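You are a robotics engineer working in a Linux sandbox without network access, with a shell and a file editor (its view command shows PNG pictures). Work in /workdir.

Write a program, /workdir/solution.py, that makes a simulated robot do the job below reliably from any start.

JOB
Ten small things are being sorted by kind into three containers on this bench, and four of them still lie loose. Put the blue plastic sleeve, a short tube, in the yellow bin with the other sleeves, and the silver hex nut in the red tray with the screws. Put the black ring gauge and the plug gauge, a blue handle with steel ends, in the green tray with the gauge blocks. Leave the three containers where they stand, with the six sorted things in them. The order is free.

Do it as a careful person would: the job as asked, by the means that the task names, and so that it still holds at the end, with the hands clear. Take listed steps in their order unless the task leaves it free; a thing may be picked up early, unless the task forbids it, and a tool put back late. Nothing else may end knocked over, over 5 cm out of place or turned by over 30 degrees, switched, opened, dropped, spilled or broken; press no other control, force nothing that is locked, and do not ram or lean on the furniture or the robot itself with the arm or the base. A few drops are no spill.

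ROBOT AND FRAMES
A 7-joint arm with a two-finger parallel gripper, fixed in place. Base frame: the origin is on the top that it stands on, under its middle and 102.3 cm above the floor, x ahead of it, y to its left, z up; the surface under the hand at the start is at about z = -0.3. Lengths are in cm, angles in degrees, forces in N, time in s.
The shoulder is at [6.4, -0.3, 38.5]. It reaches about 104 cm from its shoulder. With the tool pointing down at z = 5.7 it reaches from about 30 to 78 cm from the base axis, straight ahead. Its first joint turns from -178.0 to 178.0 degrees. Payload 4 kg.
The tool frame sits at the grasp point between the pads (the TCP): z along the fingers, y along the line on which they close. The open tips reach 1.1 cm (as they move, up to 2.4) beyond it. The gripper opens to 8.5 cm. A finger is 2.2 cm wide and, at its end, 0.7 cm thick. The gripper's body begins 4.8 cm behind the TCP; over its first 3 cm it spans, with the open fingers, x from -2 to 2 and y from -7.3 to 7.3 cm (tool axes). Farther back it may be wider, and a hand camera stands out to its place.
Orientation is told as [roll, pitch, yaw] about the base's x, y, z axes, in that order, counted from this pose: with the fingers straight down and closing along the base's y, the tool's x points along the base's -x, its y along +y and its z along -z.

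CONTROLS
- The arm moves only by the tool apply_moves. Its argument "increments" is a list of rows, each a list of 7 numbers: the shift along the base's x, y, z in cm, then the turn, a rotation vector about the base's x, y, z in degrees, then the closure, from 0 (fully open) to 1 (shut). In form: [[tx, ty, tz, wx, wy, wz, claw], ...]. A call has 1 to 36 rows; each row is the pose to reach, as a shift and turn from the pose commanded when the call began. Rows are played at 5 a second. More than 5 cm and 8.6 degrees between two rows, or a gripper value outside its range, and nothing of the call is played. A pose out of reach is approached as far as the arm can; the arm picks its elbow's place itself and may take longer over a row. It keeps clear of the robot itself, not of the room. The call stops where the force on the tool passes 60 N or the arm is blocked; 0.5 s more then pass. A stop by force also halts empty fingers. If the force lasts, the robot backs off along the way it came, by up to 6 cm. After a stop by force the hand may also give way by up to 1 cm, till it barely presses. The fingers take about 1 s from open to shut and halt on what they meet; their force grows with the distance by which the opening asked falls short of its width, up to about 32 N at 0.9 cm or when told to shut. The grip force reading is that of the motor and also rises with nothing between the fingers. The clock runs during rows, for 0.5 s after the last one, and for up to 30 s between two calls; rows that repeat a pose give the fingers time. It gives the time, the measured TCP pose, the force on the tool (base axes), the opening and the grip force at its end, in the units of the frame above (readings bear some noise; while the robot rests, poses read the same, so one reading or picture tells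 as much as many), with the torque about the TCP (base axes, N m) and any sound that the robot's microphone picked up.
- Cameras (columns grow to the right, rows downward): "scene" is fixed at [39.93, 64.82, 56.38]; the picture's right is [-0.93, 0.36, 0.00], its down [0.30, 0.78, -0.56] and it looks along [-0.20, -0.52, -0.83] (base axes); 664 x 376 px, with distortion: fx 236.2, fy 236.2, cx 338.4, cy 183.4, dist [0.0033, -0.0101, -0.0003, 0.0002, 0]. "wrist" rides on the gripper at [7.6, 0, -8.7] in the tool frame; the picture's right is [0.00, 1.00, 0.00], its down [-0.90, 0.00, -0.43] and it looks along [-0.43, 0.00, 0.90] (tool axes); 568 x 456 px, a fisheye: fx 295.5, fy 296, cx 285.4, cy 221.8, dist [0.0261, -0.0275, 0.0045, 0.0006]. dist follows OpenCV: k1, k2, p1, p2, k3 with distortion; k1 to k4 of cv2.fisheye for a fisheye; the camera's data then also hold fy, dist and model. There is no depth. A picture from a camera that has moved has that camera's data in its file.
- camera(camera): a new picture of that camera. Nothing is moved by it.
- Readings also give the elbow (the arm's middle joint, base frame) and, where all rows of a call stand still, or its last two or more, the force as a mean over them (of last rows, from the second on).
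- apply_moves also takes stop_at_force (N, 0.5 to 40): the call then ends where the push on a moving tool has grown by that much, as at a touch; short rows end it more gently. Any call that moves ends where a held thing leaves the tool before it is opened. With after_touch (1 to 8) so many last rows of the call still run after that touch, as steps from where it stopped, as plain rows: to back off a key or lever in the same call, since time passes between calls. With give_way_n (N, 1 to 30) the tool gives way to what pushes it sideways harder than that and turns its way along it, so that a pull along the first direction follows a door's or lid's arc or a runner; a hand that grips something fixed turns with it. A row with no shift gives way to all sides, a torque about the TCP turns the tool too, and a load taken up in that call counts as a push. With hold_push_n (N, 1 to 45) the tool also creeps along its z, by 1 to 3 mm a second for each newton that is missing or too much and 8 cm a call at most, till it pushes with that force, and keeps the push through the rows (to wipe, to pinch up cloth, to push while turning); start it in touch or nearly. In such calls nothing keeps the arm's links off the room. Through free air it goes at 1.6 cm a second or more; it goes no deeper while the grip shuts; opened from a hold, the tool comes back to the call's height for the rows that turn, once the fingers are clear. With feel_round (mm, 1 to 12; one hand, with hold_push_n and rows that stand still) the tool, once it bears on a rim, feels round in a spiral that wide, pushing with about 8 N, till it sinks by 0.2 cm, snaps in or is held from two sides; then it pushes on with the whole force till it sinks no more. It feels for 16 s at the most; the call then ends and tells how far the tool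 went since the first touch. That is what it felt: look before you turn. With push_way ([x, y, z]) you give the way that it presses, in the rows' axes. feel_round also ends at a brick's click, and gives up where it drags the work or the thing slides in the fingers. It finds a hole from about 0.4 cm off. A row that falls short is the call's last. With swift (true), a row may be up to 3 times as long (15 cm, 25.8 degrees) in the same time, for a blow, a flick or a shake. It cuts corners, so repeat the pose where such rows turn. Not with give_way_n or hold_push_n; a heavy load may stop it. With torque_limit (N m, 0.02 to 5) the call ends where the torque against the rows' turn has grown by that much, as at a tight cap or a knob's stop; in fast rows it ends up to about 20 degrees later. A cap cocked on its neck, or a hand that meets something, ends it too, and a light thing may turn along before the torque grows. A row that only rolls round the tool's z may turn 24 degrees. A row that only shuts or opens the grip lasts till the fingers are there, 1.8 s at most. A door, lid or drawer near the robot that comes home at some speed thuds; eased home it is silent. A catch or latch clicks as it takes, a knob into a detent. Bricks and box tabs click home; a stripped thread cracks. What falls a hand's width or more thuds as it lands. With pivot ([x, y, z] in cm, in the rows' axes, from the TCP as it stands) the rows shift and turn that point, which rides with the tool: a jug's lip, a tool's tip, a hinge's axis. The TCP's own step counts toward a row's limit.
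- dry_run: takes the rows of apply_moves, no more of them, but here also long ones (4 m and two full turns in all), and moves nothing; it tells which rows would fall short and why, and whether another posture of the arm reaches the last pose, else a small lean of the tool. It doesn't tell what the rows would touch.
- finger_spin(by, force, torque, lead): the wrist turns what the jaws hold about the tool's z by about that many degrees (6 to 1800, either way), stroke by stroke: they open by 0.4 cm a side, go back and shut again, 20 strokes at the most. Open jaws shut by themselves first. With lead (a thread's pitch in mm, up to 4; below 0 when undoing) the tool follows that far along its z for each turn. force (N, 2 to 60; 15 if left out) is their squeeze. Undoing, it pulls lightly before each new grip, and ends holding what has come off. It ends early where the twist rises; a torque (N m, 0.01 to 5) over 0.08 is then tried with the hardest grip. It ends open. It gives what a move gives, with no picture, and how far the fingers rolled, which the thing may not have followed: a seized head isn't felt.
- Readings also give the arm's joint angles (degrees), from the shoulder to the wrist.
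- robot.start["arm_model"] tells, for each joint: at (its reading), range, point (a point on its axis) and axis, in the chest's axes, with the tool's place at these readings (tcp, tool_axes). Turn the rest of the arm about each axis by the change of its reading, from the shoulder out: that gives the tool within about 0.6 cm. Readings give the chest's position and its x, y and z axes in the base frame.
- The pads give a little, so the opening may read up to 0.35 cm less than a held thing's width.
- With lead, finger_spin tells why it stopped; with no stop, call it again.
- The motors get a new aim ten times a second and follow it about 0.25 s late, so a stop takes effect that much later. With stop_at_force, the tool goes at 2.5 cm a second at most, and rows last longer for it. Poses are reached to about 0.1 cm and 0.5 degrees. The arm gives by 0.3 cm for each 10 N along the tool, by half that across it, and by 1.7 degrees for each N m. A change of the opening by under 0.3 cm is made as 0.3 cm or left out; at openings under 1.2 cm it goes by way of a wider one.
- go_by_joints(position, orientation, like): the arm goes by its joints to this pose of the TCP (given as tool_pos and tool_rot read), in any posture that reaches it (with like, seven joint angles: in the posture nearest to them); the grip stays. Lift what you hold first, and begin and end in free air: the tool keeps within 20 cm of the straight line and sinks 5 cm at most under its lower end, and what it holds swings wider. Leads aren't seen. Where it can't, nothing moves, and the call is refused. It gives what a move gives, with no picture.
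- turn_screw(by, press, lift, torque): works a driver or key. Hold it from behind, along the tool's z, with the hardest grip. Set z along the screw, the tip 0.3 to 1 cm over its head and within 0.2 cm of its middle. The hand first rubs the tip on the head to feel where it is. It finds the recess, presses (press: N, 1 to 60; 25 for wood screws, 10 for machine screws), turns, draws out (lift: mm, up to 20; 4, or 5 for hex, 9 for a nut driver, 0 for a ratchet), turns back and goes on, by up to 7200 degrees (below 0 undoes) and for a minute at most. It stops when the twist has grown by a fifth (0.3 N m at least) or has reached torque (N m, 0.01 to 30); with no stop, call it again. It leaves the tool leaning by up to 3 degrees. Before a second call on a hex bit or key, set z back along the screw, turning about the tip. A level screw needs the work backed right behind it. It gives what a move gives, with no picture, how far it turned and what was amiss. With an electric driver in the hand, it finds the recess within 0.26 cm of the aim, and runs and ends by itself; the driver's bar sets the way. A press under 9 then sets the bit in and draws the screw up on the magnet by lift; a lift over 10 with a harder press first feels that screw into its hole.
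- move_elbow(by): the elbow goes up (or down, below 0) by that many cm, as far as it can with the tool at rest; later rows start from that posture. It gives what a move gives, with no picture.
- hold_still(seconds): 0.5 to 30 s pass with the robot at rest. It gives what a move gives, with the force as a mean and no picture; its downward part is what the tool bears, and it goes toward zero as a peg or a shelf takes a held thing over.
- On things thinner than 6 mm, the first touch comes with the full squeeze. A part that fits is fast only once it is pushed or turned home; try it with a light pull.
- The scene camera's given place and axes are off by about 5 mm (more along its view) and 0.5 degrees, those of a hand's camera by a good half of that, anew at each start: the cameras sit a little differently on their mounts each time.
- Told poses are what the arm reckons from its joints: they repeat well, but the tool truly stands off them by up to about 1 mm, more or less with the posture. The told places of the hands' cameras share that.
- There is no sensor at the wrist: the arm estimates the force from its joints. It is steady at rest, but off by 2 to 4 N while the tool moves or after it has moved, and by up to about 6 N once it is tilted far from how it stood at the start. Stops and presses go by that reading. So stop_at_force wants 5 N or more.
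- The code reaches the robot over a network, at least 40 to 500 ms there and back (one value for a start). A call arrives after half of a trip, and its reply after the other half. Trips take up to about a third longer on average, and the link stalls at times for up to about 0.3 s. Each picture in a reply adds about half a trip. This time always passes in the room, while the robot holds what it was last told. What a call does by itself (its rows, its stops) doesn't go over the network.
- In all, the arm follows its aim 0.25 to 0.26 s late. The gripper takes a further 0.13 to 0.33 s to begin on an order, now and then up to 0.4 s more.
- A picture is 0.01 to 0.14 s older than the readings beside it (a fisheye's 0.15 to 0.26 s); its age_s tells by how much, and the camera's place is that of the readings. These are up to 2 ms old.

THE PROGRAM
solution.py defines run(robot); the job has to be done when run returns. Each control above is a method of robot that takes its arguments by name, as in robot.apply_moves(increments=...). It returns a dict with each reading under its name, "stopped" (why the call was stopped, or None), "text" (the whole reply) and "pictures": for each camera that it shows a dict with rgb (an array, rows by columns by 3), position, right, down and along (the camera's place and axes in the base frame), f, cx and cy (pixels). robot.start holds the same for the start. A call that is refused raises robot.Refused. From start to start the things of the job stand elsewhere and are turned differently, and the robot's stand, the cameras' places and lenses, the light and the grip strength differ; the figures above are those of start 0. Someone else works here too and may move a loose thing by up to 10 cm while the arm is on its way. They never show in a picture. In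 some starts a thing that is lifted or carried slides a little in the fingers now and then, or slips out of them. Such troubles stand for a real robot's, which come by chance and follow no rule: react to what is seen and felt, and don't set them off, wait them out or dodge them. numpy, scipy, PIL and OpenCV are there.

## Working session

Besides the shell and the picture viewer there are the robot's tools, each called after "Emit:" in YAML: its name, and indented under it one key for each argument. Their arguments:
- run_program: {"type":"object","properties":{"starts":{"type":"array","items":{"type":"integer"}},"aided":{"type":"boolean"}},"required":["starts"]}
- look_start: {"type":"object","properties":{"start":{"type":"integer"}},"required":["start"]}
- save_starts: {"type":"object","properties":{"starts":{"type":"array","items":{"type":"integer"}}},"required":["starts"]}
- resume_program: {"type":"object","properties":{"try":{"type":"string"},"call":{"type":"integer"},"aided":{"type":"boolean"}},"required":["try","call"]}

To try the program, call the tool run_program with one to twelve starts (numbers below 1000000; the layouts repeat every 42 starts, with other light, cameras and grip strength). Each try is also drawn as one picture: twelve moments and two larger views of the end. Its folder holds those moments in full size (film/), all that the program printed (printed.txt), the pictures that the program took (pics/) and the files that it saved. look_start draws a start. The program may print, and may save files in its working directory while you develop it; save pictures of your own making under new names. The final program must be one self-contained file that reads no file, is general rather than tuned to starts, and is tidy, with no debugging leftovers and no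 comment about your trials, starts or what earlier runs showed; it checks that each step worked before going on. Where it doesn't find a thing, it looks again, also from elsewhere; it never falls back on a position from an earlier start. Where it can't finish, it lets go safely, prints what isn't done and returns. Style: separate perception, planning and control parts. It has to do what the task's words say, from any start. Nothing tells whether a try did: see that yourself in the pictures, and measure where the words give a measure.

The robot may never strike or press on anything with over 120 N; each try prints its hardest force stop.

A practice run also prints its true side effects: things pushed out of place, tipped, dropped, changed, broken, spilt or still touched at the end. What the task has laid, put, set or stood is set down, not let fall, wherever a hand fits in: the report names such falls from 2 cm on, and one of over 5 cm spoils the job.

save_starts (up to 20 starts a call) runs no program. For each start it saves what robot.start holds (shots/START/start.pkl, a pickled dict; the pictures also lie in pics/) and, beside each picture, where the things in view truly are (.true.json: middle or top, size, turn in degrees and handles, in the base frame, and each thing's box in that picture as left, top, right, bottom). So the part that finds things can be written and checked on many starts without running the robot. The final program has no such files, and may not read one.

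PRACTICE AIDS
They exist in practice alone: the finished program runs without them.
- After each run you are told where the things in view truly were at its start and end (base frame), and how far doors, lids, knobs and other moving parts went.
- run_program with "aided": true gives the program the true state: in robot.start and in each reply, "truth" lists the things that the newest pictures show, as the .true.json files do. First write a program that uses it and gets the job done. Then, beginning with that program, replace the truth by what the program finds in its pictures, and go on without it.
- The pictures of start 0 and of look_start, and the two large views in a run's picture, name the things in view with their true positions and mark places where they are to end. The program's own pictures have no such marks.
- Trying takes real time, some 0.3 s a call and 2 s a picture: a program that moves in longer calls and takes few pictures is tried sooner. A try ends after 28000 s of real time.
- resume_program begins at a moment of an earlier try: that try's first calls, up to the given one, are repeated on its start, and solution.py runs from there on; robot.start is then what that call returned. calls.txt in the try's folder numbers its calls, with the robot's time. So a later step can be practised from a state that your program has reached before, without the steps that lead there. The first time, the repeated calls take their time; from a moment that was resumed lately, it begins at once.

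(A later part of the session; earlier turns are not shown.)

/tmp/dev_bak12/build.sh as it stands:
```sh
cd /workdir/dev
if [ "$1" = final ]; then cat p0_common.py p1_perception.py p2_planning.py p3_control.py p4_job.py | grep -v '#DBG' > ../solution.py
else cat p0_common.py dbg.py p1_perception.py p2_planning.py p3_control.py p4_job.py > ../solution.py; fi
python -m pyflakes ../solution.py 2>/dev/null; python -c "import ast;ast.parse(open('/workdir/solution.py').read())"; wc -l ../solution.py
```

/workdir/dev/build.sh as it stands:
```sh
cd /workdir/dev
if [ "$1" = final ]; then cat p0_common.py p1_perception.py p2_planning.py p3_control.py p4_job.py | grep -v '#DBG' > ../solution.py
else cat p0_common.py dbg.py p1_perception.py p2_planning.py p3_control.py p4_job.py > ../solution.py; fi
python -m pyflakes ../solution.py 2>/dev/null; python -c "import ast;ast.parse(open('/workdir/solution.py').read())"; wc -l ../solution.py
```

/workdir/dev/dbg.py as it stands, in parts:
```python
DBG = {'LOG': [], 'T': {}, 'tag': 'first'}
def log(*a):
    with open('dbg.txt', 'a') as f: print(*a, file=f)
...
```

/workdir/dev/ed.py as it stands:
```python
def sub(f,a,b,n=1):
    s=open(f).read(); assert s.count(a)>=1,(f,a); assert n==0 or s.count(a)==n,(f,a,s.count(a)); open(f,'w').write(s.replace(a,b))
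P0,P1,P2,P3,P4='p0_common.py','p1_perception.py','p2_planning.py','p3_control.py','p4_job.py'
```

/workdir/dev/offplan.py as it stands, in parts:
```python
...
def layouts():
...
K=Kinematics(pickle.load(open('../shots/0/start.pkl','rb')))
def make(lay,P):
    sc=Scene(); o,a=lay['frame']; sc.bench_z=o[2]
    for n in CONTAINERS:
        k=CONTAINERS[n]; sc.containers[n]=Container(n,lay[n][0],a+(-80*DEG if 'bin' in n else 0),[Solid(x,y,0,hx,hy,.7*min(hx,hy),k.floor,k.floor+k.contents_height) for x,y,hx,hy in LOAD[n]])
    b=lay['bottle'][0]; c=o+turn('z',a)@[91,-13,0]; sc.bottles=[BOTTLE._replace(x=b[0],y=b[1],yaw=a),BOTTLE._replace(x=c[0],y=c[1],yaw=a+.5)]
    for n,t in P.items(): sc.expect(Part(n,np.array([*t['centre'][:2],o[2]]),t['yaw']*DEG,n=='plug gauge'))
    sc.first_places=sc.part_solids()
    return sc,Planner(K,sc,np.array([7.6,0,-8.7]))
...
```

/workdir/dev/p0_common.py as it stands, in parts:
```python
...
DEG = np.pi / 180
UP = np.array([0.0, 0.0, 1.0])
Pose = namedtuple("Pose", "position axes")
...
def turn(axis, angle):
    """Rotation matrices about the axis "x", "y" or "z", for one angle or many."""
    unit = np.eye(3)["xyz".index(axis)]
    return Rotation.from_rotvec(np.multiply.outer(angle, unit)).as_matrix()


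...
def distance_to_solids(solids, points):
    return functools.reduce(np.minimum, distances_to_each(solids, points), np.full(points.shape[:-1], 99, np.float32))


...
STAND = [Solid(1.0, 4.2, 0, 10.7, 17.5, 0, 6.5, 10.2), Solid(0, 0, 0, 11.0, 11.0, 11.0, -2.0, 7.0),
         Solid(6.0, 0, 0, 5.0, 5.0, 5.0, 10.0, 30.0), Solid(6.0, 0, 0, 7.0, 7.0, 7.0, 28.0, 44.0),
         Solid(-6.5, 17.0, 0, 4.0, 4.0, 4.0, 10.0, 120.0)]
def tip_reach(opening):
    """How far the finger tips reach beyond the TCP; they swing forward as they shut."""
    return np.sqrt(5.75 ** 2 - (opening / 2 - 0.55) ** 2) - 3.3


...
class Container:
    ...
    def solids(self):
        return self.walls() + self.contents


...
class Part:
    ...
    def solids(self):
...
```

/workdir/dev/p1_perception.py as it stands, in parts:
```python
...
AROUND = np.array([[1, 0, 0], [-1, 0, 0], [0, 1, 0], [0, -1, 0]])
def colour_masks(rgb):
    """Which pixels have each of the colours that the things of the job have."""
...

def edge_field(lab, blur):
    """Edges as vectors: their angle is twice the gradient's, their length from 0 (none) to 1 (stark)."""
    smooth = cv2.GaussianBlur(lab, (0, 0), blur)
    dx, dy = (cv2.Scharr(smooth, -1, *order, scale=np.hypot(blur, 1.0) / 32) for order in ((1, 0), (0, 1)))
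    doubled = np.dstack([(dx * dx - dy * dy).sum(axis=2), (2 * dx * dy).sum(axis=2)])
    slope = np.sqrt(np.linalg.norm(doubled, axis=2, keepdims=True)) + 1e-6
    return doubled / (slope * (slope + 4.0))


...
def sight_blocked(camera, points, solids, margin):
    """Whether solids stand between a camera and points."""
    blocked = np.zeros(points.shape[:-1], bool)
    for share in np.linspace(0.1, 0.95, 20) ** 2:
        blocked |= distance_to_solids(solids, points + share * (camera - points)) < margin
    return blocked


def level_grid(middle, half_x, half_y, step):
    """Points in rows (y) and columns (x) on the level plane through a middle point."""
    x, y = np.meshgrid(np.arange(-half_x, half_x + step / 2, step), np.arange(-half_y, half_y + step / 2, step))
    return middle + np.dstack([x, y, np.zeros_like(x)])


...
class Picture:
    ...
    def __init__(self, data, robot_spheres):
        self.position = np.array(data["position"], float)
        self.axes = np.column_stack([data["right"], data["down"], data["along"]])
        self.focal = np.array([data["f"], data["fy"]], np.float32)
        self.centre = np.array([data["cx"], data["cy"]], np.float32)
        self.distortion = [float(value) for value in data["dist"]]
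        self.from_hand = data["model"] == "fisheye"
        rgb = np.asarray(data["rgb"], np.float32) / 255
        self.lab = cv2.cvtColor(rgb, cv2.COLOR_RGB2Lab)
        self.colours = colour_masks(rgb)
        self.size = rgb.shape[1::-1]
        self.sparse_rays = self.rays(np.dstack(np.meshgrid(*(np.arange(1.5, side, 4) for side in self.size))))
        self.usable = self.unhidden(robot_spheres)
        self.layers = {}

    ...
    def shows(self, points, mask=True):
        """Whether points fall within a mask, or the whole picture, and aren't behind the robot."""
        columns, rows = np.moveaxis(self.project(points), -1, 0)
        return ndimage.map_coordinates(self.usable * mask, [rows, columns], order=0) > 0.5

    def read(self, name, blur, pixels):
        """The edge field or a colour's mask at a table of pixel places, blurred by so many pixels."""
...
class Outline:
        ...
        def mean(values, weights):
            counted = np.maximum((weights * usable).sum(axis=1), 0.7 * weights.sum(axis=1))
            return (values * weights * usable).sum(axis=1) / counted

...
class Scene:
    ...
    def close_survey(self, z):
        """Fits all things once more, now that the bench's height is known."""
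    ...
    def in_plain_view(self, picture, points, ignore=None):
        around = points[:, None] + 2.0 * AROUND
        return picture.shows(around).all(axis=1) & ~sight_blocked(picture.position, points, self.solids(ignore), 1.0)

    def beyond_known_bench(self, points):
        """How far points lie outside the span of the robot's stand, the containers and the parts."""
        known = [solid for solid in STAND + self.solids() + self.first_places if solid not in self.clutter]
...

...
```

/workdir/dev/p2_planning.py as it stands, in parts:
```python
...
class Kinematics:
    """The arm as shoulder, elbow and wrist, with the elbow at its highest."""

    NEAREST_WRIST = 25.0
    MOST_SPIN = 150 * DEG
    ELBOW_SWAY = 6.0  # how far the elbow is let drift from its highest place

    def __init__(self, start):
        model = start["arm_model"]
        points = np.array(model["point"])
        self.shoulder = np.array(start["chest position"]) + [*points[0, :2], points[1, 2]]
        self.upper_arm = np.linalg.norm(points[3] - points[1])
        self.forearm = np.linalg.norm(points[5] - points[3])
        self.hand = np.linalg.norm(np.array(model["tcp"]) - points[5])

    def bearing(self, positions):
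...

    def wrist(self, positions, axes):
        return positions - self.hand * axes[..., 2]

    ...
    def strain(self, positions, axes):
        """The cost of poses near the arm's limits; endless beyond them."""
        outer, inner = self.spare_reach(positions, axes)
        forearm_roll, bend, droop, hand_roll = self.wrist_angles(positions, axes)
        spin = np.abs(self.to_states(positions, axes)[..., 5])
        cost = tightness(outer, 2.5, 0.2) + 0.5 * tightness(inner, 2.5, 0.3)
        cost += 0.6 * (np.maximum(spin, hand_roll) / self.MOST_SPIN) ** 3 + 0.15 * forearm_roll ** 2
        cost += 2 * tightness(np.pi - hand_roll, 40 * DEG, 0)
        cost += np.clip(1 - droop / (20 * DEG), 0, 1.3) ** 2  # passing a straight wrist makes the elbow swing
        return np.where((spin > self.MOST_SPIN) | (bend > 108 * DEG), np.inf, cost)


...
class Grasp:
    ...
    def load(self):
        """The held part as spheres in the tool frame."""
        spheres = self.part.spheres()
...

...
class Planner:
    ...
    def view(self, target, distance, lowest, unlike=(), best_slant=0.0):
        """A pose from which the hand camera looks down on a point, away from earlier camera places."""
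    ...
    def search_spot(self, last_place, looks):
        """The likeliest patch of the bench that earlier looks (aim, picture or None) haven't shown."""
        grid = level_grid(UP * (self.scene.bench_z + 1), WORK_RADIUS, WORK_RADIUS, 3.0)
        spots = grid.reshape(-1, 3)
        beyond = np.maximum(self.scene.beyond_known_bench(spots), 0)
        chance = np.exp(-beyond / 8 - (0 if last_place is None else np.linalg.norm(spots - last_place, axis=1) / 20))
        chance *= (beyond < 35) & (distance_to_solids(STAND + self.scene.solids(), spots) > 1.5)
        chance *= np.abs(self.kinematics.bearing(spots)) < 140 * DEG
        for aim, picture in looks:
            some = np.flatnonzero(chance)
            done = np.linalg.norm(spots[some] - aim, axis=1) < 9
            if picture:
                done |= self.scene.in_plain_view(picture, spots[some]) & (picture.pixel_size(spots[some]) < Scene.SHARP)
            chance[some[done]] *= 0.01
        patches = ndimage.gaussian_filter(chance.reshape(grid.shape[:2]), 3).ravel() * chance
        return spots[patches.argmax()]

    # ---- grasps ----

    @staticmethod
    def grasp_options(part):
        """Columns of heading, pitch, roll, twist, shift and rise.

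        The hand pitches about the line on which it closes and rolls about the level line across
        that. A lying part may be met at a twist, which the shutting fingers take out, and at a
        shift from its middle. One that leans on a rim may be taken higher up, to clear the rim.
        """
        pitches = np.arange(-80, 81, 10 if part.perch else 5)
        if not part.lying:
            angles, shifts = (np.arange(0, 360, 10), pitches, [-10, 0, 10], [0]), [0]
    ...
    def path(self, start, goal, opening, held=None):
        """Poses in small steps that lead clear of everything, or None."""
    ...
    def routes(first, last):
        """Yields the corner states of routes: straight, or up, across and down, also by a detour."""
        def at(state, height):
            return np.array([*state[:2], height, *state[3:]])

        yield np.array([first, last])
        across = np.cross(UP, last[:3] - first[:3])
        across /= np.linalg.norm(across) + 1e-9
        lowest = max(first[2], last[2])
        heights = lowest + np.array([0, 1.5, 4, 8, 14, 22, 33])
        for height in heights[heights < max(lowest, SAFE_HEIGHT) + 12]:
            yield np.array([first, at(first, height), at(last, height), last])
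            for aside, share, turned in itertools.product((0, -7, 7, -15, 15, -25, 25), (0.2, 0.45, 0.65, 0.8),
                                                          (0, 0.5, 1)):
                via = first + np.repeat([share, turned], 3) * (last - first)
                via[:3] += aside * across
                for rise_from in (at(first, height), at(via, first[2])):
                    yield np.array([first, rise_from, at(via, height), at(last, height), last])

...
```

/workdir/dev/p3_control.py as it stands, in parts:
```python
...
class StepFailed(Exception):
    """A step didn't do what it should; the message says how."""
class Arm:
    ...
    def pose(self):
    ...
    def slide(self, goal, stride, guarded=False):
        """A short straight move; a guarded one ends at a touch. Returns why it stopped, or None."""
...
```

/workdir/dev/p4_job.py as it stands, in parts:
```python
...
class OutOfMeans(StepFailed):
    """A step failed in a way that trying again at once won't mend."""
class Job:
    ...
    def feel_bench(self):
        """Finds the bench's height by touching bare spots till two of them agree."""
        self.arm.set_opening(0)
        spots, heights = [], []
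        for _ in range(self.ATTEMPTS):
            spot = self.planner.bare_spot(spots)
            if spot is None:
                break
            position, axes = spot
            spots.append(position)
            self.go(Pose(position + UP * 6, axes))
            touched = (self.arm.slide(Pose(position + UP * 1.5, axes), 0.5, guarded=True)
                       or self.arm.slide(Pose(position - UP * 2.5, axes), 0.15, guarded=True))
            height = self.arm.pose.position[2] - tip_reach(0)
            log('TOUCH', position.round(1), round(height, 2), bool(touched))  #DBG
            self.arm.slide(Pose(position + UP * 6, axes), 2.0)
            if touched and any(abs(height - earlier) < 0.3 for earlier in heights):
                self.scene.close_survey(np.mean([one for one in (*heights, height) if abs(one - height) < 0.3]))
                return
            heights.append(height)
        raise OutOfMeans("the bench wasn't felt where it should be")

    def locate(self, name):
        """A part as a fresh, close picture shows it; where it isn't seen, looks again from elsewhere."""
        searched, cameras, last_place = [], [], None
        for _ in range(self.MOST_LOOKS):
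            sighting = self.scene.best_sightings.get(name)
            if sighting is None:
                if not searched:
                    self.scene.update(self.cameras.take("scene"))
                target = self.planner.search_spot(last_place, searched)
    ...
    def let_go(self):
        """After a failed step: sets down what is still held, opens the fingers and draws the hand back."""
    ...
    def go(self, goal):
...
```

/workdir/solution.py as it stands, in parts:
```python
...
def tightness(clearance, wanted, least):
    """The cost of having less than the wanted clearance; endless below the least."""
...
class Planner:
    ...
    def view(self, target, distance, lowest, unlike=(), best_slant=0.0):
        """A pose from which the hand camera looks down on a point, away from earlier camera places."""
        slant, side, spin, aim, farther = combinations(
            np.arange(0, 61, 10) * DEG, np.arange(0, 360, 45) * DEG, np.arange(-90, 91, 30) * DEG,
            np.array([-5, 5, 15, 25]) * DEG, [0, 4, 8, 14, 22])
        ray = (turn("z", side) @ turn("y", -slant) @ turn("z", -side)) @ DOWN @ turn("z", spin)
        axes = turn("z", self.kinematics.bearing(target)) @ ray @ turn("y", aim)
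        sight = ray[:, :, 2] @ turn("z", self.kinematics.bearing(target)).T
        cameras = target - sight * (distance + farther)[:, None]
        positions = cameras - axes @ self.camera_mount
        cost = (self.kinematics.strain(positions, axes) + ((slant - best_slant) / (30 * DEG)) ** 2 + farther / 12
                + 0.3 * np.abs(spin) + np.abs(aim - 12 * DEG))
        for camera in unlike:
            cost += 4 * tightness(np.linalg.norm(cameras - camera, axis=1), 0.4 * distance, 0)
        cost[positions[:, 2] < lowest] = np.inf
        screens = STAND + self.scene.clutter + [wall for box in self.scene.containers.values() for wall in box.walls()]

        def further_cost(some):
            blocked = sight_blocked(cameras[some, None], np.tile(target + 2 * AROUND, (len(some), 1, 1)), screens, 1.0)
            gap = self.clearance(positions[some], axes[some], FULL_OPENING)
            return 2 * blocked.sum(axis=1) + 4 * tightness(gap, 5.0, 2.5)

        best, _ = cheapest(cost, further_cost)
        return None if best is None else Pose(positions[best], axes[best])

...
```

```bash
cd /workdir/dev && grep -v -E "match" ../runs/021_start4223/dbg.txt | cut -c1-170; python - <<'E'
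import cv2,numpy as np
a=cv2.imread('/workdir/runs/020_start4223/pics/017_wrist.png')
c=a[70:160,235:325]
print(cv2.cvtColor(c,cv2.COLOR_BGR2HSV)[45,28:62:2])
cv2.imwrite('m2.png',cv2.resize(c,None,fx=6,fy=6,interpolation=cv2.INTER_NEAREST))
E
```

```text
   mv t=1.6 n=4 [41.08, 39.1, 38.04] err [-0.05 -0.01  0.04] F [-1.6, -1.5, -0.3] w 8.51/8.50 ff 0 [43, 31, -8, 69, 4, 80, 129]  
   mv t=4.6 n=12 [41.15, 39.12, 37.94] err [ 0.07  0.02 -0.1 ] F [-1.1, -1.4, 1.1] w 8.51/8.50 ff 0 [60, 31, 21, 70, -11, 80, 12]  
   PIC 0 scene
   saw sleeve [58.09 35.47 -0.3 ] 0  0.95 px 0.46
   saw plug gauge [ 30.25 -33.63  -0.3 ] 84 lying 0.93 px 0.29
   saw ring gauge [ 41.65 -15.15  -0.3 ] 0  0.93 px 0.32
   PIC 1 wrist
   saw sleeve [58.28 36.41 -0.3 ] 0  0.74 px 0.17
   saw sleeve [58.29 36.39 -0.3 ] 0  0.74 px 0.17
   saw hex nut [58.81 48.25 -0.3 ] 32  0.68 px 0.17
SURVEY [30.9 25.3 -0.3] 0.0
   mv t=9.3 n=6 [30.03, 24.69, 34.83] err [-0.02 -0.05  0.02] F [-0.8, -2.0, 1.1] w 8.51/8.50 ff 0 [63, 12, 22, 104, -5, 69, 6]  
   PIC 2 wrist
   saw ring gauge [ 41.58 -13.3   -0.3 ] 0  0.92 px 0.21
SURVEY [51.5  4.1 -0.3] 0.0
   mv t=13.2 n=8 [44.43, 3.67, 34.15] err [0.01 0.05 0.04] F [-0.1, -0.2, -0.2] w 8.51/8.50 ff 0 [39, 13, 41, 108, -10, 58, 11]  
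   PIC 3 wrist
   saw sleeve [58.63 35.72 -0.3 ] 0  0.98 px 0.19
   saw plug gauge [ 31.2  -32.42  -0.3 ] 84 lying 0.73 px 0.21
   saw ring gauge [ 42.34 -14.2   -0.3 ] 0  0.93 px 0.16
   saw hex nut [59.13 47.62 -0.3 ] 30  0.76 px 0.21
SURVEY [ 27.1 -11.1  -0.3] 0.0
   mv t=18.1 n=13 [28.79, -7.79, 34.59] err [-0.03  0.01 -0.04] F [-0.3, -0.9, -1.2] w 8.51/8.50 ff 0 [35, -3, 51, 121, 4, 67, -43]  
   PIC 4 wrist
   saw sleeve [58.68 34.23 -0.3 ] 0  0.94 px 0.24
   saw ring gauge [ 41.88 -15.14  -0.3 ] 0  0.86 px 0.15
   saw hex nut [59.19 45.86 -0.3 ] 34  0.67 px 0.27
SURVEY [ 31.2 -32.4  -0.3] 0.0
   mv t=21.7 n=6 [26.94, -26.75, 34.09] err [-0.05 -0.03 -0.02] F [-1.1, -2.6, -1.7] w 8.51/8.50 ff 0 [4, 7, 63, 116, -8, 56, 11]  
   PIC 5 wrist
   saw plug gauge [ 30.63 -33.57  -0.3 ] 84 lying 0.97 px 0.15
   saw sleeve [58.22 34.36 -0.3 ] 0  0.93 px 0.29
   saw ring gauge [ 41.93 -15.35  -0.3 ] 0  0.95 px 0.16
SURVEY [58.6 35.7 -0.3] 0.0
   mv t=27.5 n=17 [52.75, 31.93, 34.17] err [0.07 0.04 0.06] F [-2.0, -3.5, 0.4] w 8.51/8.50 ff 0 [46, 35, 21, 72, -13, 71, 9]  
   PIC 6 wrist
   saw hex nut [59.18 48.14 -0.3 ] 33  0.99 px 0.15
   saw hex nut [58.28 36.29 -0.3 ] 1  0.58 px 0.15
SURVEY [ 0.  18.   0.7] 0.0
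   mv t=34.2 n=18 [13.13, 32.97, 37.23] err [-0.05 -0.05 -0.03] F [-1.0, -2.5, 0.2] w 8.51/8.50 ff 0 [56, 25, -12, 90, -11, 91, 69]  
   PIC 7 wrist
   saw plug gauge [58.81 36.86 -0.3 ] -4 lying 0.73 px 0.22
   saw plug gauge [ 29.19 -30.99  -0.3 ] 85 lying 0.66 px 0.3
   saw ring gauge [ 40.29 -13.02  -0.3 ] 0  0.76 px 0.26
SURVEY [ 9.  12.   0.7] 0.0
   mv t=42.0 n=23 [40.72, 1.47, 34.68] err [ 0.07 -0.06 -0.03] F [-0.9, -0.4, 0.0] w 8.51/8.50 ff 0 [9, 36, 29, 82, -21, 104, 35]  
   PIC 8 wrist
   saw plug gauge [ 31.03 -33.36  -0.3 ] 84 lying 0.74 px 0.19
   saw ring gauge [ 42.24 -14.24  -0.3 ] 0  0.94 px 0.14
SURVEY [ 9.  -9.   0.7] 0.0
   mv t=47.0 n=9 [27.25, -15.85, 34.53] err [-0.06  0.09  0.04] F [-2.5, -2.9, -0.1] w 8.51/8.50 ff 0 [2, 31, 51, 99, -8, 94, 13]  
   elbow [20.9 -9.3 76.7] [28.09, 0.02, 74.3] [23.8, -5.08, 76.3] 48.6 [-14.1, 25.6, 25.7, 98.5, -1.6, 92.3, 0.2] [27.27, -15.84, 34.53]
   PIC 9 wrist
SURVEY [-9.  18.   0.7] 0.0
   mv t=57.2 n=28 [-22.03, 2.32, 33.95] err [ 0.01 -0.   -0.06] F [-0.7, -3.8, 0.8] w 8.51/8.50 ff 0 [-123, 36, 67, 104, -3, 83, 24]  
   elbow [-10.1  -4.1  77.2] [-8.31, -20.51, 72.4] [-8.8, -10.11, 76.6] 59.2 [-143.8, 24.7, 31.0, 102.8, 9.7, 84.0, 3.0] [-22.05, 2.29, 33.99]
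   PIC 10 wrist
   saw plug gauge [ 28.63 -32.97  -0.3 ] 84 lying 0.74 px 0.27
   saw sleeve [56.55 34.8  -0.3 ] 22 lying 0.84 px 0.35
   saw ring gauge [ 39.48 -14.72  -0.3 ] 0  0.82 px 0.28
   mv t=63.9 n=2 [-22.02, 2.29, 34.0] err [0.03 0.   0.01] F [-1.8, -2.2, 1.0] w 0.00/0.00 ff 16 [-144, 25, 31, 103, 10, 84, 3]  
   mv t=66.3 n=4 [-22.0, 2.32, 38.06] err [0.02 0.03 0.06] F [-1.5, -3.1, -0.2] w 0.00/0.00 ff 15 [-143, 22, 32, 99, 11, 91, 4]  
END t 66.3 cpu 24 pics 11 MB 257
[[109  21 233]
 [ 94  40 255]
 [108 146 176]
 [109  40 255]
 [114  39 244]
 [112  40 244]
 [114  36 245]
 [112  42 245]
 [112  40 241]
 [115  39 234]
 [114  44 225]
 [114  37 211]
 [113  44 205]
 [110  98 179]
 [ 90  18 255]
 [ 90   6 255]
 [  0   0 255]]
```

View /workdir/dev/m2.png

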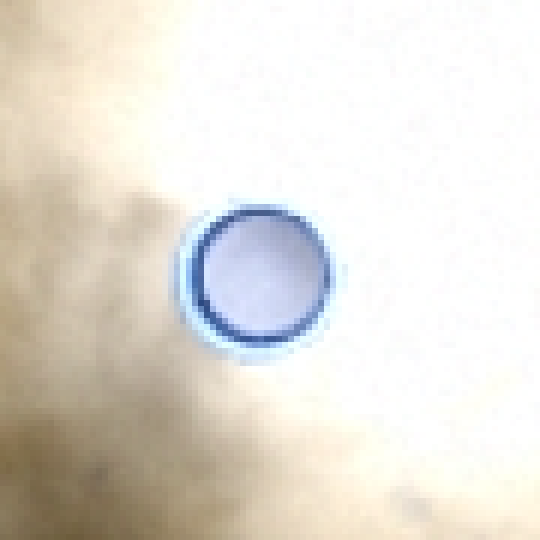

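```bash
cd /workdir/dev && cat > t18.py <<'E'
import sys
from offplan import *
L=layouts(); rng=np.random.default_rng(int(sys.argv[1])); bad=0; n=0; T=[]; nov=0
for it in range(int(sys.argv[2])):
    s=rng.choice(list(L)); sc,pl=make(*L[s])
    spots=level_grid(UP*(sc.bench_z+1),100,100,3.0).reshape(-1,3)
    ok=(sc.beyond_known_bench(spots)<12)&(distance_to_solids(STAND+sc.solids(),spots)>1.5)&(np.abs(K.bearing(spots))<140*DEG)
    spots=spots[ok]; near=spots[np.linalg.norm(spots[:,:2],axis=1)<32]
    a=near[rng.integers(len(near))]; b=spots[rng.integers(len(spots))] if rng.random()<.6 else near[rng.integers(len(near))]
    ca,cb=rng.random(2)<.3
    va=pl.view(a,24,sc.bench_z+10) if ca else pl.view(a,44,34); vb=pl.view(b,24,sc.bench_z+10) if cb else pl.view(b,44,34)
    if va is None or vb is None: nov+=1; continue
    for p,q in((va,vb),(vb,va)):
        t=time.time(); r=pl.path(p,q,8.5); T.append(time.time()-t); n+=1
        if r is None: bad+=1; print(s,p.position.round(),round(K.bearing(p.position)/DEG),'->',q.position.round(),round(K.bearing(q.position)/DEG),flush=True)
print('bad',bad,'of',n,'noview',nov,'t',np.round([np.median(T),max(T)],1))
E
nproc; for i in 1 2 3; do (timeout 550 python t18.py $i 40 > o$i.txt 2>&1 &) ; done; sleep 1; while pgrep -f t18.py >/dev/null; do sleep 3; done; tail -n 12 o1.txt o2.txt o3.txt
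```

```text
2
==> o1.txt <==
9 [-15.   6.  12.] 163 -> [16. 20. 36.] 64
9 [16. 20. 36.] 64 -> [-15.   6.  12.] 163
24 [-12. -16.  36.] -140 -> [ 3. 25. 15.] 96
24 [ 3. 25. 15.] 96 -> [-12. -16.  36.] -140
25 [-31.   5.  35.] 172 -> [17. 27. 35.] 68
25 [17. 27. 35.] 68 -> [-31.   5.  35.] 172
24 [ 6. 31. 36.] 90 -> [  5. -21.  17.] -93
24 [  5. -21.  17.] -93 -> [ 6. 31. 36.] 90
10 [-22.   2.  34.] 177 -> [47. 55. 35.] 53
10 [47. 55. 35.] 53 -> [-22.   2.  34.] 177
bad 10 of 80 noview 0 t [0.  1.3]

==> o2.txt <==
10 [13. 28. 15.] 76 -> [-32.   8.  36.] 168
10 [-32.   8.  36.] 168 -> [13. 28. 15.] 76
7 [ 20. -19.  16.] -52 -> [ 4. 28. 36.] 95
7 [ 4. 28. 36.] 95 -> [ 20. -19.  16.] -52
bad 4 of 80 noview 0 t [0.  2.2]

==> o3.txt <==
27 [69.  5. 14.] 4 -> [-23.  12.  35.] 158
11 [17. 22. 35.] 63 -> [ 10. -30.  35.] -82
11 [ 10. -30.  35.] -82 -> [17. 22. 35.] 63
5 [-22.  10.  36.] 159 -> [ 4. 28. 36.] 95
5 [ 4. 28. 36.] 95 -> [-22.  10.  36.] 159
13 [21. 10. 35.] 33 -> [-19.  13.  13.] 152
13 [-19.  13.  13.] 152 -> [21. 10. 35.] 33
4 [-22.  10.  36.] 159 -> [ 63. -12.  34.] -12
4 [ 63. -12.  34.] -12 -> [-22.  10.  36.] 159
22 [-18.  13.  11.] 152 -> [31. -1. 36.] -2
22 [31. -1. 36.] -2 -> [-18.  13.  11.] 152
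bad 12 of 80 noview 0 t [0.  1.4]
```

```bash
cd /workdir/dev && python - <<'E'
import cv2,glob,numpy as np
# how bright do blown-out patches read in each start's cameras?
for d in sorted(glob.glob('../runs/019_*')+glob.glob('../runs/020_*')):
    fs=sorted(glob.glob(d+'/pics/*_wrist.png'))[1:9]
    tops=[];share=[]
    for f in fs:
        m=cv2.morphologyEx(cv2.GaussianBlur(cv2.imread(f),(0,0),1).min(axis=2),cv2.MORPH_OPEN,np.ones((9,9),np.uint8))
        tops.append(m.max()); share.append((m>0.92*255).mean())
    print(d[-4:],max(tops),np.round(np.array(share)*100,1))
E
```

```text
4201 254 [0.1 0.1 0.  0.6 0.8 0.4 0.4 1.2]
4204 255 [0.8 1.1 0.1 0.4 0.7 0.  1.4 0. ]
4212 254 [0.2 0.  0.  0.  0.3 0.  0.  0. ]
4213 254 [0.  0.  0.  0.  0.  0.3 0.3 0.1]
4214 254 [1.2 1.9 1.4 1.6 1.1 0.5 2.8 4.5]
4215 254 [1.2 1.6 2.1 1.5 1.8 2.6 2.1 2.7]
4216 255 [0.3 0.  1.8 0.  1.2 1.2 0.7 1.6]
4217 253 [0.4 0.  0.2 0.5 0.2 0.4 0.4 0.4]
4218 254 [1.8 0.7 1.7 1.3 1.  0.9 2.  2.2]
4219 254 [0.5 0.  0.  0.  0.7 0.3 0.  0. ]
4220 254 [0.  0.  0.  0.6 0.9 0.  0.7 0.8]
4221 254 [2.3 2.5 1.7 1.1 2.  2.4 2.6 4. ]
4222 255 [0.  0.  0.7 1.1 0.  0.2 0.7 0.6]
4223 254 [3.8 4.  1.8 2.7 3.2 3.2 2.5 0.2]
4224 255 [0.  1.3 0.  0.4 0.  1.4 0.3 0.8]
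4225 254 [0.2 0.  0.4 0.3 0.5 0.3 0.1 0. ]
4226 248 [0.  0.  0.6 1.2 1.  0.3 0.  0. ]
4227 255 [1.  0.5 0.6 1.1 0.6 2.1 1.2 1. ]
4228 254 [1.  2.5 0.6 0.2 1.1 1.5 1.3 0.2]
4229 246 [1.3 0.4 1.  0.  0.  0.  0.  0. ]
```

```bash
cd /workdir/dev && python - <<'E'
from ed import *
sub(P2,'''    MOST_SPIN = 150 * DEG
''','''    MOST_SPIN = 150 * DEG
    SWEEP = (-150 * DEG, 120 * DEG)  # the bearings between the first joint's limit and the stand's post
''')
sub(P2,'''    def wrist(self, positions, axes):
''','''    def within_sweep(self, positions):
        bearing = self.bearing(positions)
        return (self.SWEEP[0] < bearing) & (bearing < self.SWEEP[1])

    def arc(self, first, last):
        """States that lead from one to another round the arm's column."""
        states = np.linspace(first, last, 9)
        ends = states[[0, -1], :3]
        radii = np.linspace(*np.linalg.norm((ends - self.shoulder)[:, :2], axis=1), len(states))
        outward = turn("z", np.linspace(*self.bearing(ends), len(states)))[:, :, 0]
        states[1:-1, :2] = (self.shoulder + outward * np.maximum(radii, self.NEAREST_WRIST + 12)[:, None])[1:-1, :2]
        return states

    def wrist(self, positions, axes):
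''')
sub(P2,'''        return np.where((spin > self.MOST_SPIN) | (bend > 108 * DEG), np.inf, cost)''',
'''        swept = self.within_sweep(positions) & self.within_sweep(self.wrist(positions, axes))
        return np.where(swept & (spin <= self.MOST_SPIN) & (bend <= 108 * DEG), cost, np.inf)''')
sub(P2,'''        chance *= np.abs(self.kinematics.bearing(spots)) < 140 * DEG''','''        chance *= self.kinematics.within_sweep(spots)''')
sub(P2,'''    @staticmethod
    def routes(first, last):
        """Yields the corner states of routes: straight, or up, across and down, also by a detour."""''','''    def routes(self, first, last):
        """Yields the corner states of routes: straight, or up, across and down, also by an arc or a detour."""''')
sub(P2,'''            yield np.array([first, at(first, height), at(last, height), last])
''','''            yield np.array([first, at(first, height), at(last, height), last])
            yield np.array([first, *self.kinematics.arc(at(first, height), at(last, height)), last])
''')
sub(P1,'''def edge_field(lab, blur):''','''def glare_mask(rgb):
    """The wide, blown-out patches where the bench mirrors a lamp; parts lose their colour there."""
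    return ndimage.binary_opening(cv2.GaussianBlur(rgb, (0, 0), 1.0).min(axis=2) > 0.88, np.ones((7, 7)))


def edge_field(lab, blur):''')
sub(P1,'''        self.colours = colour_masks(rgb)
''','''        self.colours = colour_masks(rgb)
        self.glare = glare_mask(rgb)
''')
sub(P1,'''        around = points[:, None] + 2.0 * AROUND
        return picture.shows(around).all(axis=1) & ~sight_blocked(picture.position, points, self.solids(ignore), 1.0)''',
'''        """Whether a picture would surely show a part at each of some points."""
        shown = picture.shows(points[:, None] + 2.0 * AROUND).all(axis=1)
        dazzled = picture.shows(points[:, None] + 3.0 * AROUND, picture.glare).any(axis=1)
        return shown & ~dazzled & ~sight_blocked(picture.position, points, self.solids(ignore), 1.0)''')
E
sh build.sh; for i in 1 2 3; do (timeout 550 python t18.py $i 40 > o$i.txt 2>&1 &) ; done; sleep 1; while pgrep -f t18.py >/dev/null; do sleep 3; done; tail -n 12 o1.txt o2.txt o3.txt
```

```text
1938 ../solution.py
==> o1.txt <==
bad 0 of 80 noview 0 t [0.  2.2]

==> o2.txt <==
bad 0 of 80 noview 0 t [0.  1.1]

==> o3.txt <==
bad 0 of 80 noview 0 t [0.  1.4]
```

```bash
cd /workdir/dev && python - <<'E'
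from ed import *
s=open(P4).read()
a=s.index("            position, axes = spot\n            spots.append(position)")
b=s.index("    def locate(self, name):")
new='''            spots.append(spot.position)
            try:
                height = self.touch(spot)
            except StepFailed as trouble:
                print(f"Feeling for the bench: {trouble}.")
                self.let_go()
                continue
            agreeing = [earlier for earlier in heights if abs(earlier - height) < 0.3]
            if agreeing:
                self.scene.close_survey(np.mean([*agreeing, height]))
                return
            heights.append(height)
        raise OutOfMeans("the bench wasn't felt where it should be")

    def touch(self, spot):
        """The height at which the shut fingers meet the bench, about at a pose."""
        position, axes = spot
        self.go(Pose(position + UP * 6, axes))
        touched = (self.arm.slide(Pose(position + UP * 1.5, axes), 0.5, guarded=True)
                   or self.arm.slide(Pose(position - UP * 2.5, axes), 0.15, guarded=True))
        height = self.arm.pose.position[2] - tip_reach(0)
        log('TOUCH', position.round(1), round(height, 2), bool(touched))  #DBG
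        self.arm.slide(Pose(position + UP * 6, axes), 2.0)
        if not touched:
            raise StepFailed("the fingers met nothing")
        return height

'''
open(P4,'w').write(s[:a]+new+s[b:])
E
sh build.sh; python - <<'E'
from offplan import *
st=pickle.load(open('../shots/0/start.pkl','rb')); m=st['arm_model']
for k in m: print(k,np.round(m[k],2).tolist())
print(K.shoulder,K.upper_arm,K.forearm,K.hand,tip_reach(0),tip_reach(1.4))
c=np.array([103.1,31.3,.6]); u=turn('z',130*DEG)[:,0]
for s in(-6.7,-4,0,3,5.7): p=c+s*u; print(s,p.round(1),np.linalg.norm((p-K.shoulder)[:2]).round(1),np.linalg.norm(p-K.shoulder).round(1))
E
```

```text
1951 ../solution.py
at [55.51, 19.0, -4.31, 93.72, 1.48, 67.35, 119.88]
range [[-175.0, 175.0], [-126.0, 126.0], [-175.0, 175.0], [2.0, 145.0], [-175.0, 175.0], [-117.0, 117.0], [-175.0, 175.0]]
point [[6.0, 0.0, -12.83], [6.44, -0.3, 0.0], [10.85, 4.98, 19.9], [14.17, 10.95, 39.8], [23.19, 27.96, 31.79], [28.04, 36.45, 27.71], [28.01, 36.46, 10.96]]
axis [[0.0, 0.0, 1.0], [-0.82, 0.57, 0.0], [-0.18, -0.27, -0.95], [-0.86, 0.51, 0.02], [-0.46, -0.8, 0.39], [-0.87, 0.5, 0.0], [0.0, -0.0, 1.0]]Traceback (most recent call last):
  File "<stdin>", line 3, in <module>
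    return _wrapfunc(a, 'round', decimals=decimals, out=out)
    return _wrapit(obj, method, *args, **kwds)
    result = getattr(arr, method)(*args, **kwds)
numpy._core._exceptions._UFuncOutputCastingError: Cannot cast ufunc 'multiply' output from dtype('float64') to dtype('bool') with casting rule 'same_kind'
```

View /workdir/runs/020_start4228/film.png

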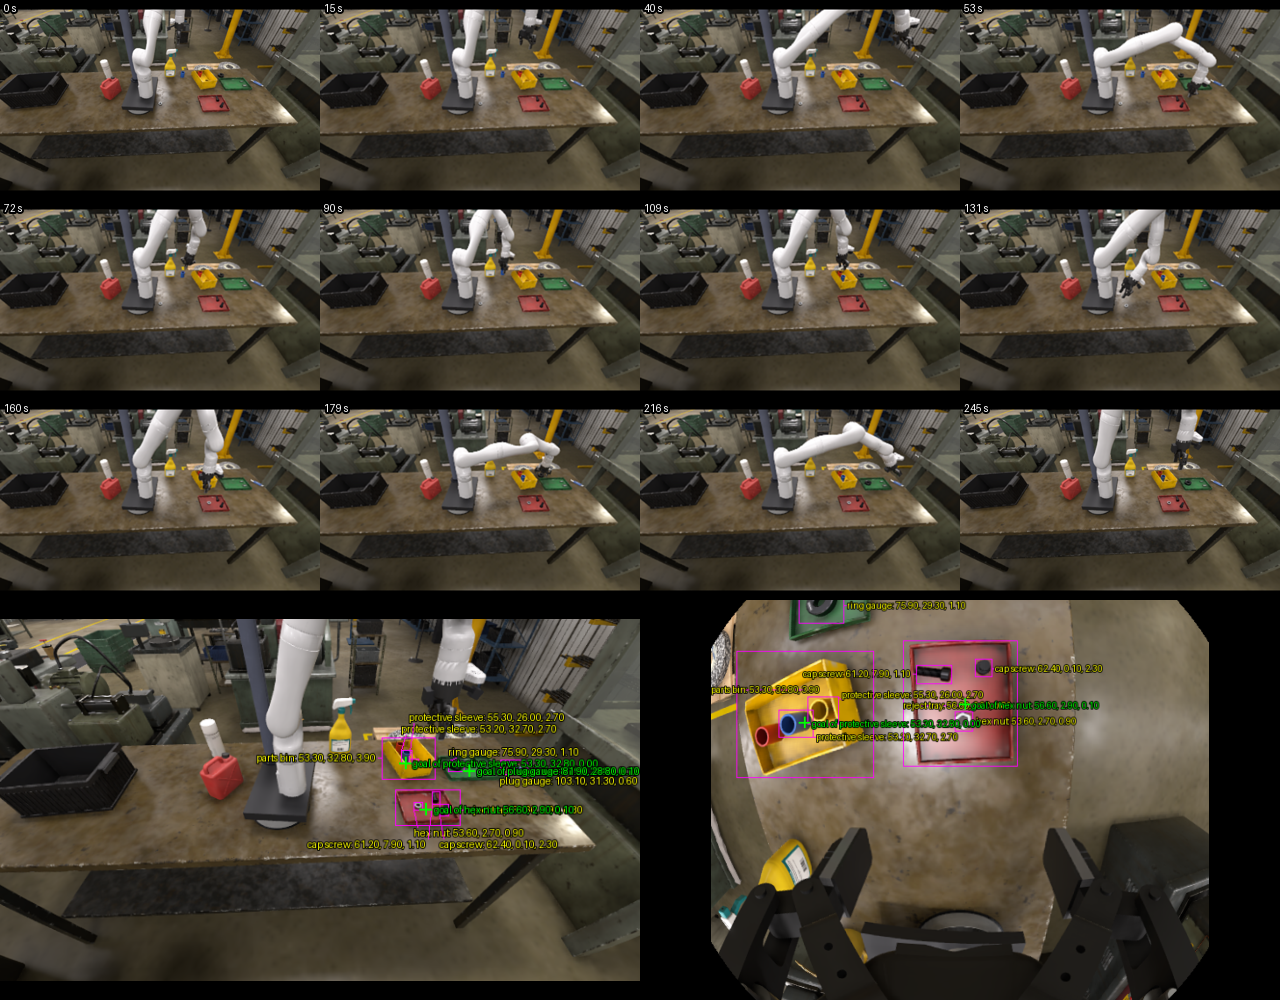

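```bash
cd /workdir/dev && python - <<'E'
from offplan import *
print(K.shoulder,K.upper_arm,K.forearm,K.hand,tip_reach(0),tip_reach(1.4),'tips',K.upper_arm+K.forearm+K.hand+tip_reach(1.4))
c=np.array([103.1,31.3,.6]); u=turn('z',130*DEG)[:,0]
for s in(-6.2,-3.5,0,3.5,6.2): p=c+s*u; print(s,p.round(1),np.linalg.norm((p-K.shoulder)[:2]).round(1),np.linalg.norm(p-K.shoulder).round(1))
E
```

```text
[ 6.000e+00 -1.000e-02  3.849e+01] 42.07559149911026 31.4451109077389 30.950027463638868 2.4236352085016737 2.448043145279966 tips 106.91877301576798
-6.2 [107.1  26.6   0.6] 104.5 111.2
-3.5 [105.3  28.6   0.6] 103.4 110.1
0 [103.1  31.3   0.6] 102.0 108.8
3.5 [100.9  34.    0.6] 100.8 107.6
6.2 [99.1 36.   0.6] 99.9 106.8
```

Emit:
run_program:
  starts: [4223]
  aided: true

```text
start 4223: the program ran to its end; ended at 230 s after 132 calls; force stops 0; side effects: none; picture: runs/022_start4223/film.png
truly, at the start (base frame, cm): protective sleeve middle [58.4, 35.6, 1.8], turned -150.0 degrees; yellow parts bin top [51.6, 3.1, -0.5], turned 54.0 degrees; hex nut middle [59.0, 47.7, -0.1], turned -28.0 degrees; reject tray top [30.8, 24.7, -0.4], turned 44.0 degrees; ring gauge middle [41.7, -14.9, 0.1], turned 118.0 degrees; pass tray top [26.7, -11.3, -0.4], turned 44.0 degrees; plug gauge middle [30.1, -33.9, 0.1], turned -97.0 degrees; reject tray middle [30.8, 24.7, 0.3], turned 44.0 degrees; cap screw middle [24.4, 23.4, 1.8], turned 44.0 degrees; cap screw middle [30.2, 18.0, 0.6], turned 44.0 degrees; protective sleeve middle [46.0, 7.2, 2.2], turned 44.0 degrees; spray bottle trigger middle [77.6, 14.3, 21.7], turned to -0.0 degrees (shut 0.0, open 20.0)
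truly, at the end (base frame, cm): protective sleeve middle [51.7, 3.7, 2.2], turned 87.0 degrees; yellow parts bin top [51.6, 3.1, -0.5], turned 54.0 degrees; hex nut middle [32.6, 29.3, 0.4], turned 112.0 degrees; reject tray top [30.8, 24.7, -0.4], turned 44.0 degrees; ring gauge middle [28.1, -12.5, 0.6], turned 68.0 degrees; pass tray top [26.7, -11.3, -0.4], turned 44.0 degrees; plug gauge middle [31.6, -7.4, 0.6], turned -16.0 degrees; cap screw middle [24.4, 23.4, 1.8], turned 44.0 degrees; cap screw middle [30.2, 18.0, 0.6], turned 44.0 degrees; reject tray middle [30.8, 24.7, 0.3], turned 44.0 degrees; protective sleeve middle [46.0, 7.2, 2.2], turned 44.0 degrees; parts bin middle [51.6, 3.1, 3.4], turned 54.0 degrees
truly, parts that move: spray bottle trigger turns from 0 (shut) to 20 (open) degrees: -0 at the start, -0 to -0 on the way, -0 at the end
The sleeve: it no longer lies where it was seen.
```

```bash
cd /workdir/dev && grep -E "SURVEY|SEARCH|LOOK|FAILED|PLAN|TOUCH|INSPECT|END|saw sleeve|again|ERR" ../runs/022_start4223/dbg.txt | cut -c1-130 | head -70
```

```text
   saw sleeve [58.09 35.47 -0.3 ] 0  0.95 px 0.46
   saw sleeve [58.24 36.41 -0.3 ] 0  0.72 px 0.17
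   saw sleeve [58.26 36.4  -0.3 ] 0  0.72 px 0.17
SURVEY [30.9 25.4 -0.3] 0.0
SURVEY [51.5  4.2 -0.3] 0.0
   saw sleeve [58.54 35.64 -0.3 ] 0  0.98 px 0.18
SURVEY [ 27.  -11.   -0.3] 0.0
   saw sleeve [58.41 34.59 -0.3 ] 0  0.97 px 0.24
SURVEY [ 31.1 -32.4  -0.3] 0.0
   saw sleeve [58.02 34.19 -0.3 ] 0  0.92 px 0.28
SURVEY [58.5 35.6 -0.3] 0.0
TOUCH [56.  20.   2.1] -0.9 True
TOUCH [48.  34.   2.1] -0.91 True
LOOK sleeve [58.5 35.6 -0.9] True 0.8
   saw sleeve [58.32 35.79 -0.91] 0  0.54 px 0.09
ERR sleeve [-0.08  0.19 -0.06] 0 False 0 perch 0
PLAN sleeve [30.0, 0.0, 0.0, 0.0, 0.0, 6.2, 0.0]  place 0.91 [51.8  3.5 -0.5]
   again [1.] 0.04 [-1.  1.  0.] 0
   saw sleeve [56.83 41.73 -0.91] 0  0.99 px 0.07
FAILED sleeve it no longer lies where it was seen
LOOK sleeve [56.8 41.7 -0.9] True 0.92
   saw sleeve [56.75 41.98 -0.91] 0  0.95 px 0.48
SEARCH sleeve [54.  39.   0.1]
   saw sleeve [56.75 41.73 -0.91] 0  0.52 px 0.15
LOOK sleeve [56.7 42.  -0.9] False 0.47
   saw sleeve [57.01 42.31 -0.91] 0  0.6 px 0.16
LOOK sleeve [57.  42.3 -0.9] True 0.44
   saw sleeve [57.03 41.87 -0.91] 0  1.01 px 0.09
ERR sleeve [ 0.13  0.37 -0.06] 0 False 0 perch 0
PLAN sleeve [40.0, 0.0, 0.0, 0.0, 0.0, 6.2, 0.0]  place 0.91 [51.8  3.5 -0.5]
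   again [1.] 0.97 [-0.08 -0.08  0.  ] 0
ERR sleeve [ 0.09  0.33 -0.06] 0 False 0 perch 0
LOOK sleeve [51.8  3.5 -0.5] True 0.0
   saw sleeve [52.15  4.63 -0.51] 0  0.98 px 0.37
SEARCH sleeve [48.   3.   0.1]
LOOK sleeve [52.2  4.6 -0.5] False 0.61
SEARCH sleeve [60.   3.   0.1]
   saw sleeve [52.19  3.93 -0.51] 0  0.62 px 0.15
LOOK sleeve [52.2  3.9 -0.5] True 0.47
   saw sleeve [52.03  3.97 -0.51] 0  0.85 px 0.09
ERR sleeve [ 0.33  0.27 -0.06] 0 False 0 perch 0
LOOK hex nut [59.1 48.  -0.9] True 0.87
ERR hex nut [ 0.23  0.36 -0.06] -2 False 0 perch 0
PLAN hex nut [0.0, -5.0, 0.0, 0.0, 0.0, 5.4, 0.0]  place 0.62 [32.3 29.4 -0.4]
   again [1.] 0.95 [-0.08  0.15  0.  ] 0
ERR hex nut [ 0.15  0.51 -0.06] -2 False 0 perch 0
LOOK hex nut [32.3 29.4 -0.4] True 0.0
ERR hex nut [ 0.11  0.32 -0.06] -2 False 0 perch 0
LOOK plug gauge [ 30.6 -33.6  -0.9] True 0.83
ERR plug gauge [ 0.27 -0.09 -0.06] 1 True 0 perch 0
PLAN plug gauge [180.0, 15.0, 0.0, 0.0, 0.0, 4.6, 0.1]  place 2.21 [31.2 -7.3 -0.4]
   again [1.] 0.77 [-0.08 -0.11  0.  ] -1
ERR plug gauge [ 0.19 -0.14 -0.06] 1 True 0 perch 0
LOOK plug gauge [31.2 -7.3 -0.4] True 0.0
ERR plug gauge [ 0.25  0.12 -0.06] 0 True 0 perch 0
LOOK ring gauge [ 41.8 -15.2  -0.9] True 0.75
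   saw sleeve [52.03  3.71 -0.51] 0  0.7 px 0.11
ERR ring gauge [ 0.42 -0.07 -0.01] 0 False 0 perch 0
PLAN ring gauge [340.0, 20.0, 0.0, 0.0, 0.0, 8.3, 0.2]  place 0.49 [ 28.3 -12.9  -0.4]
   again [1.] 0.67 [0.15 0.   0.  ] 0
ERR ring gauge [ 0.51 -0.05 -0.01] 0 False 0 perch 0
LOOK ring gauge [ 28.3 -12.9  -0.4] True 0.0
ERR ring gauge [ 0.34  0.07 -0.01] 0 False 0 perch 0
   saw sleeve [51.96  3.82 -0.51] 0  0.81 px 0.17
   saw sleeve [52.33  4.16 -0.51] 0  0.75 px 0.15
   saw sleeve [51.64  4.49 -0.51] 0  0.89 px 0.18
INSPECT []
END t 229.6 cpu 37 pics 33 MB 276
```

```bash
cd /workdir/dev && python - <<'E'
from ed import *
sub(P2,'''            cost += 4 * tightness(np.linalg.norm(cameras - camera, axis=1), 0.4 * distance, 0)
''','''            earlier_sight = (target - camera) / np.linalg.norm(target - camera)
            cost += 4 * tightness(np.linalg.norm(sight - earlier_sight, axis=1), 0.4, 0)
''')
sub(P2,'''looks down on a point, away from earlier camera places."""''','''looks down on a point, on another line than earlier cameras did."""''')
E
sh build.sh final; grep -c -i -E "dbg|log\(" ../solution.py; awk 'length>120' ../solution.py | wc -l; cp ../solution.py cand_023.py
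```

```text
1880 ../solution.py
0
0
```

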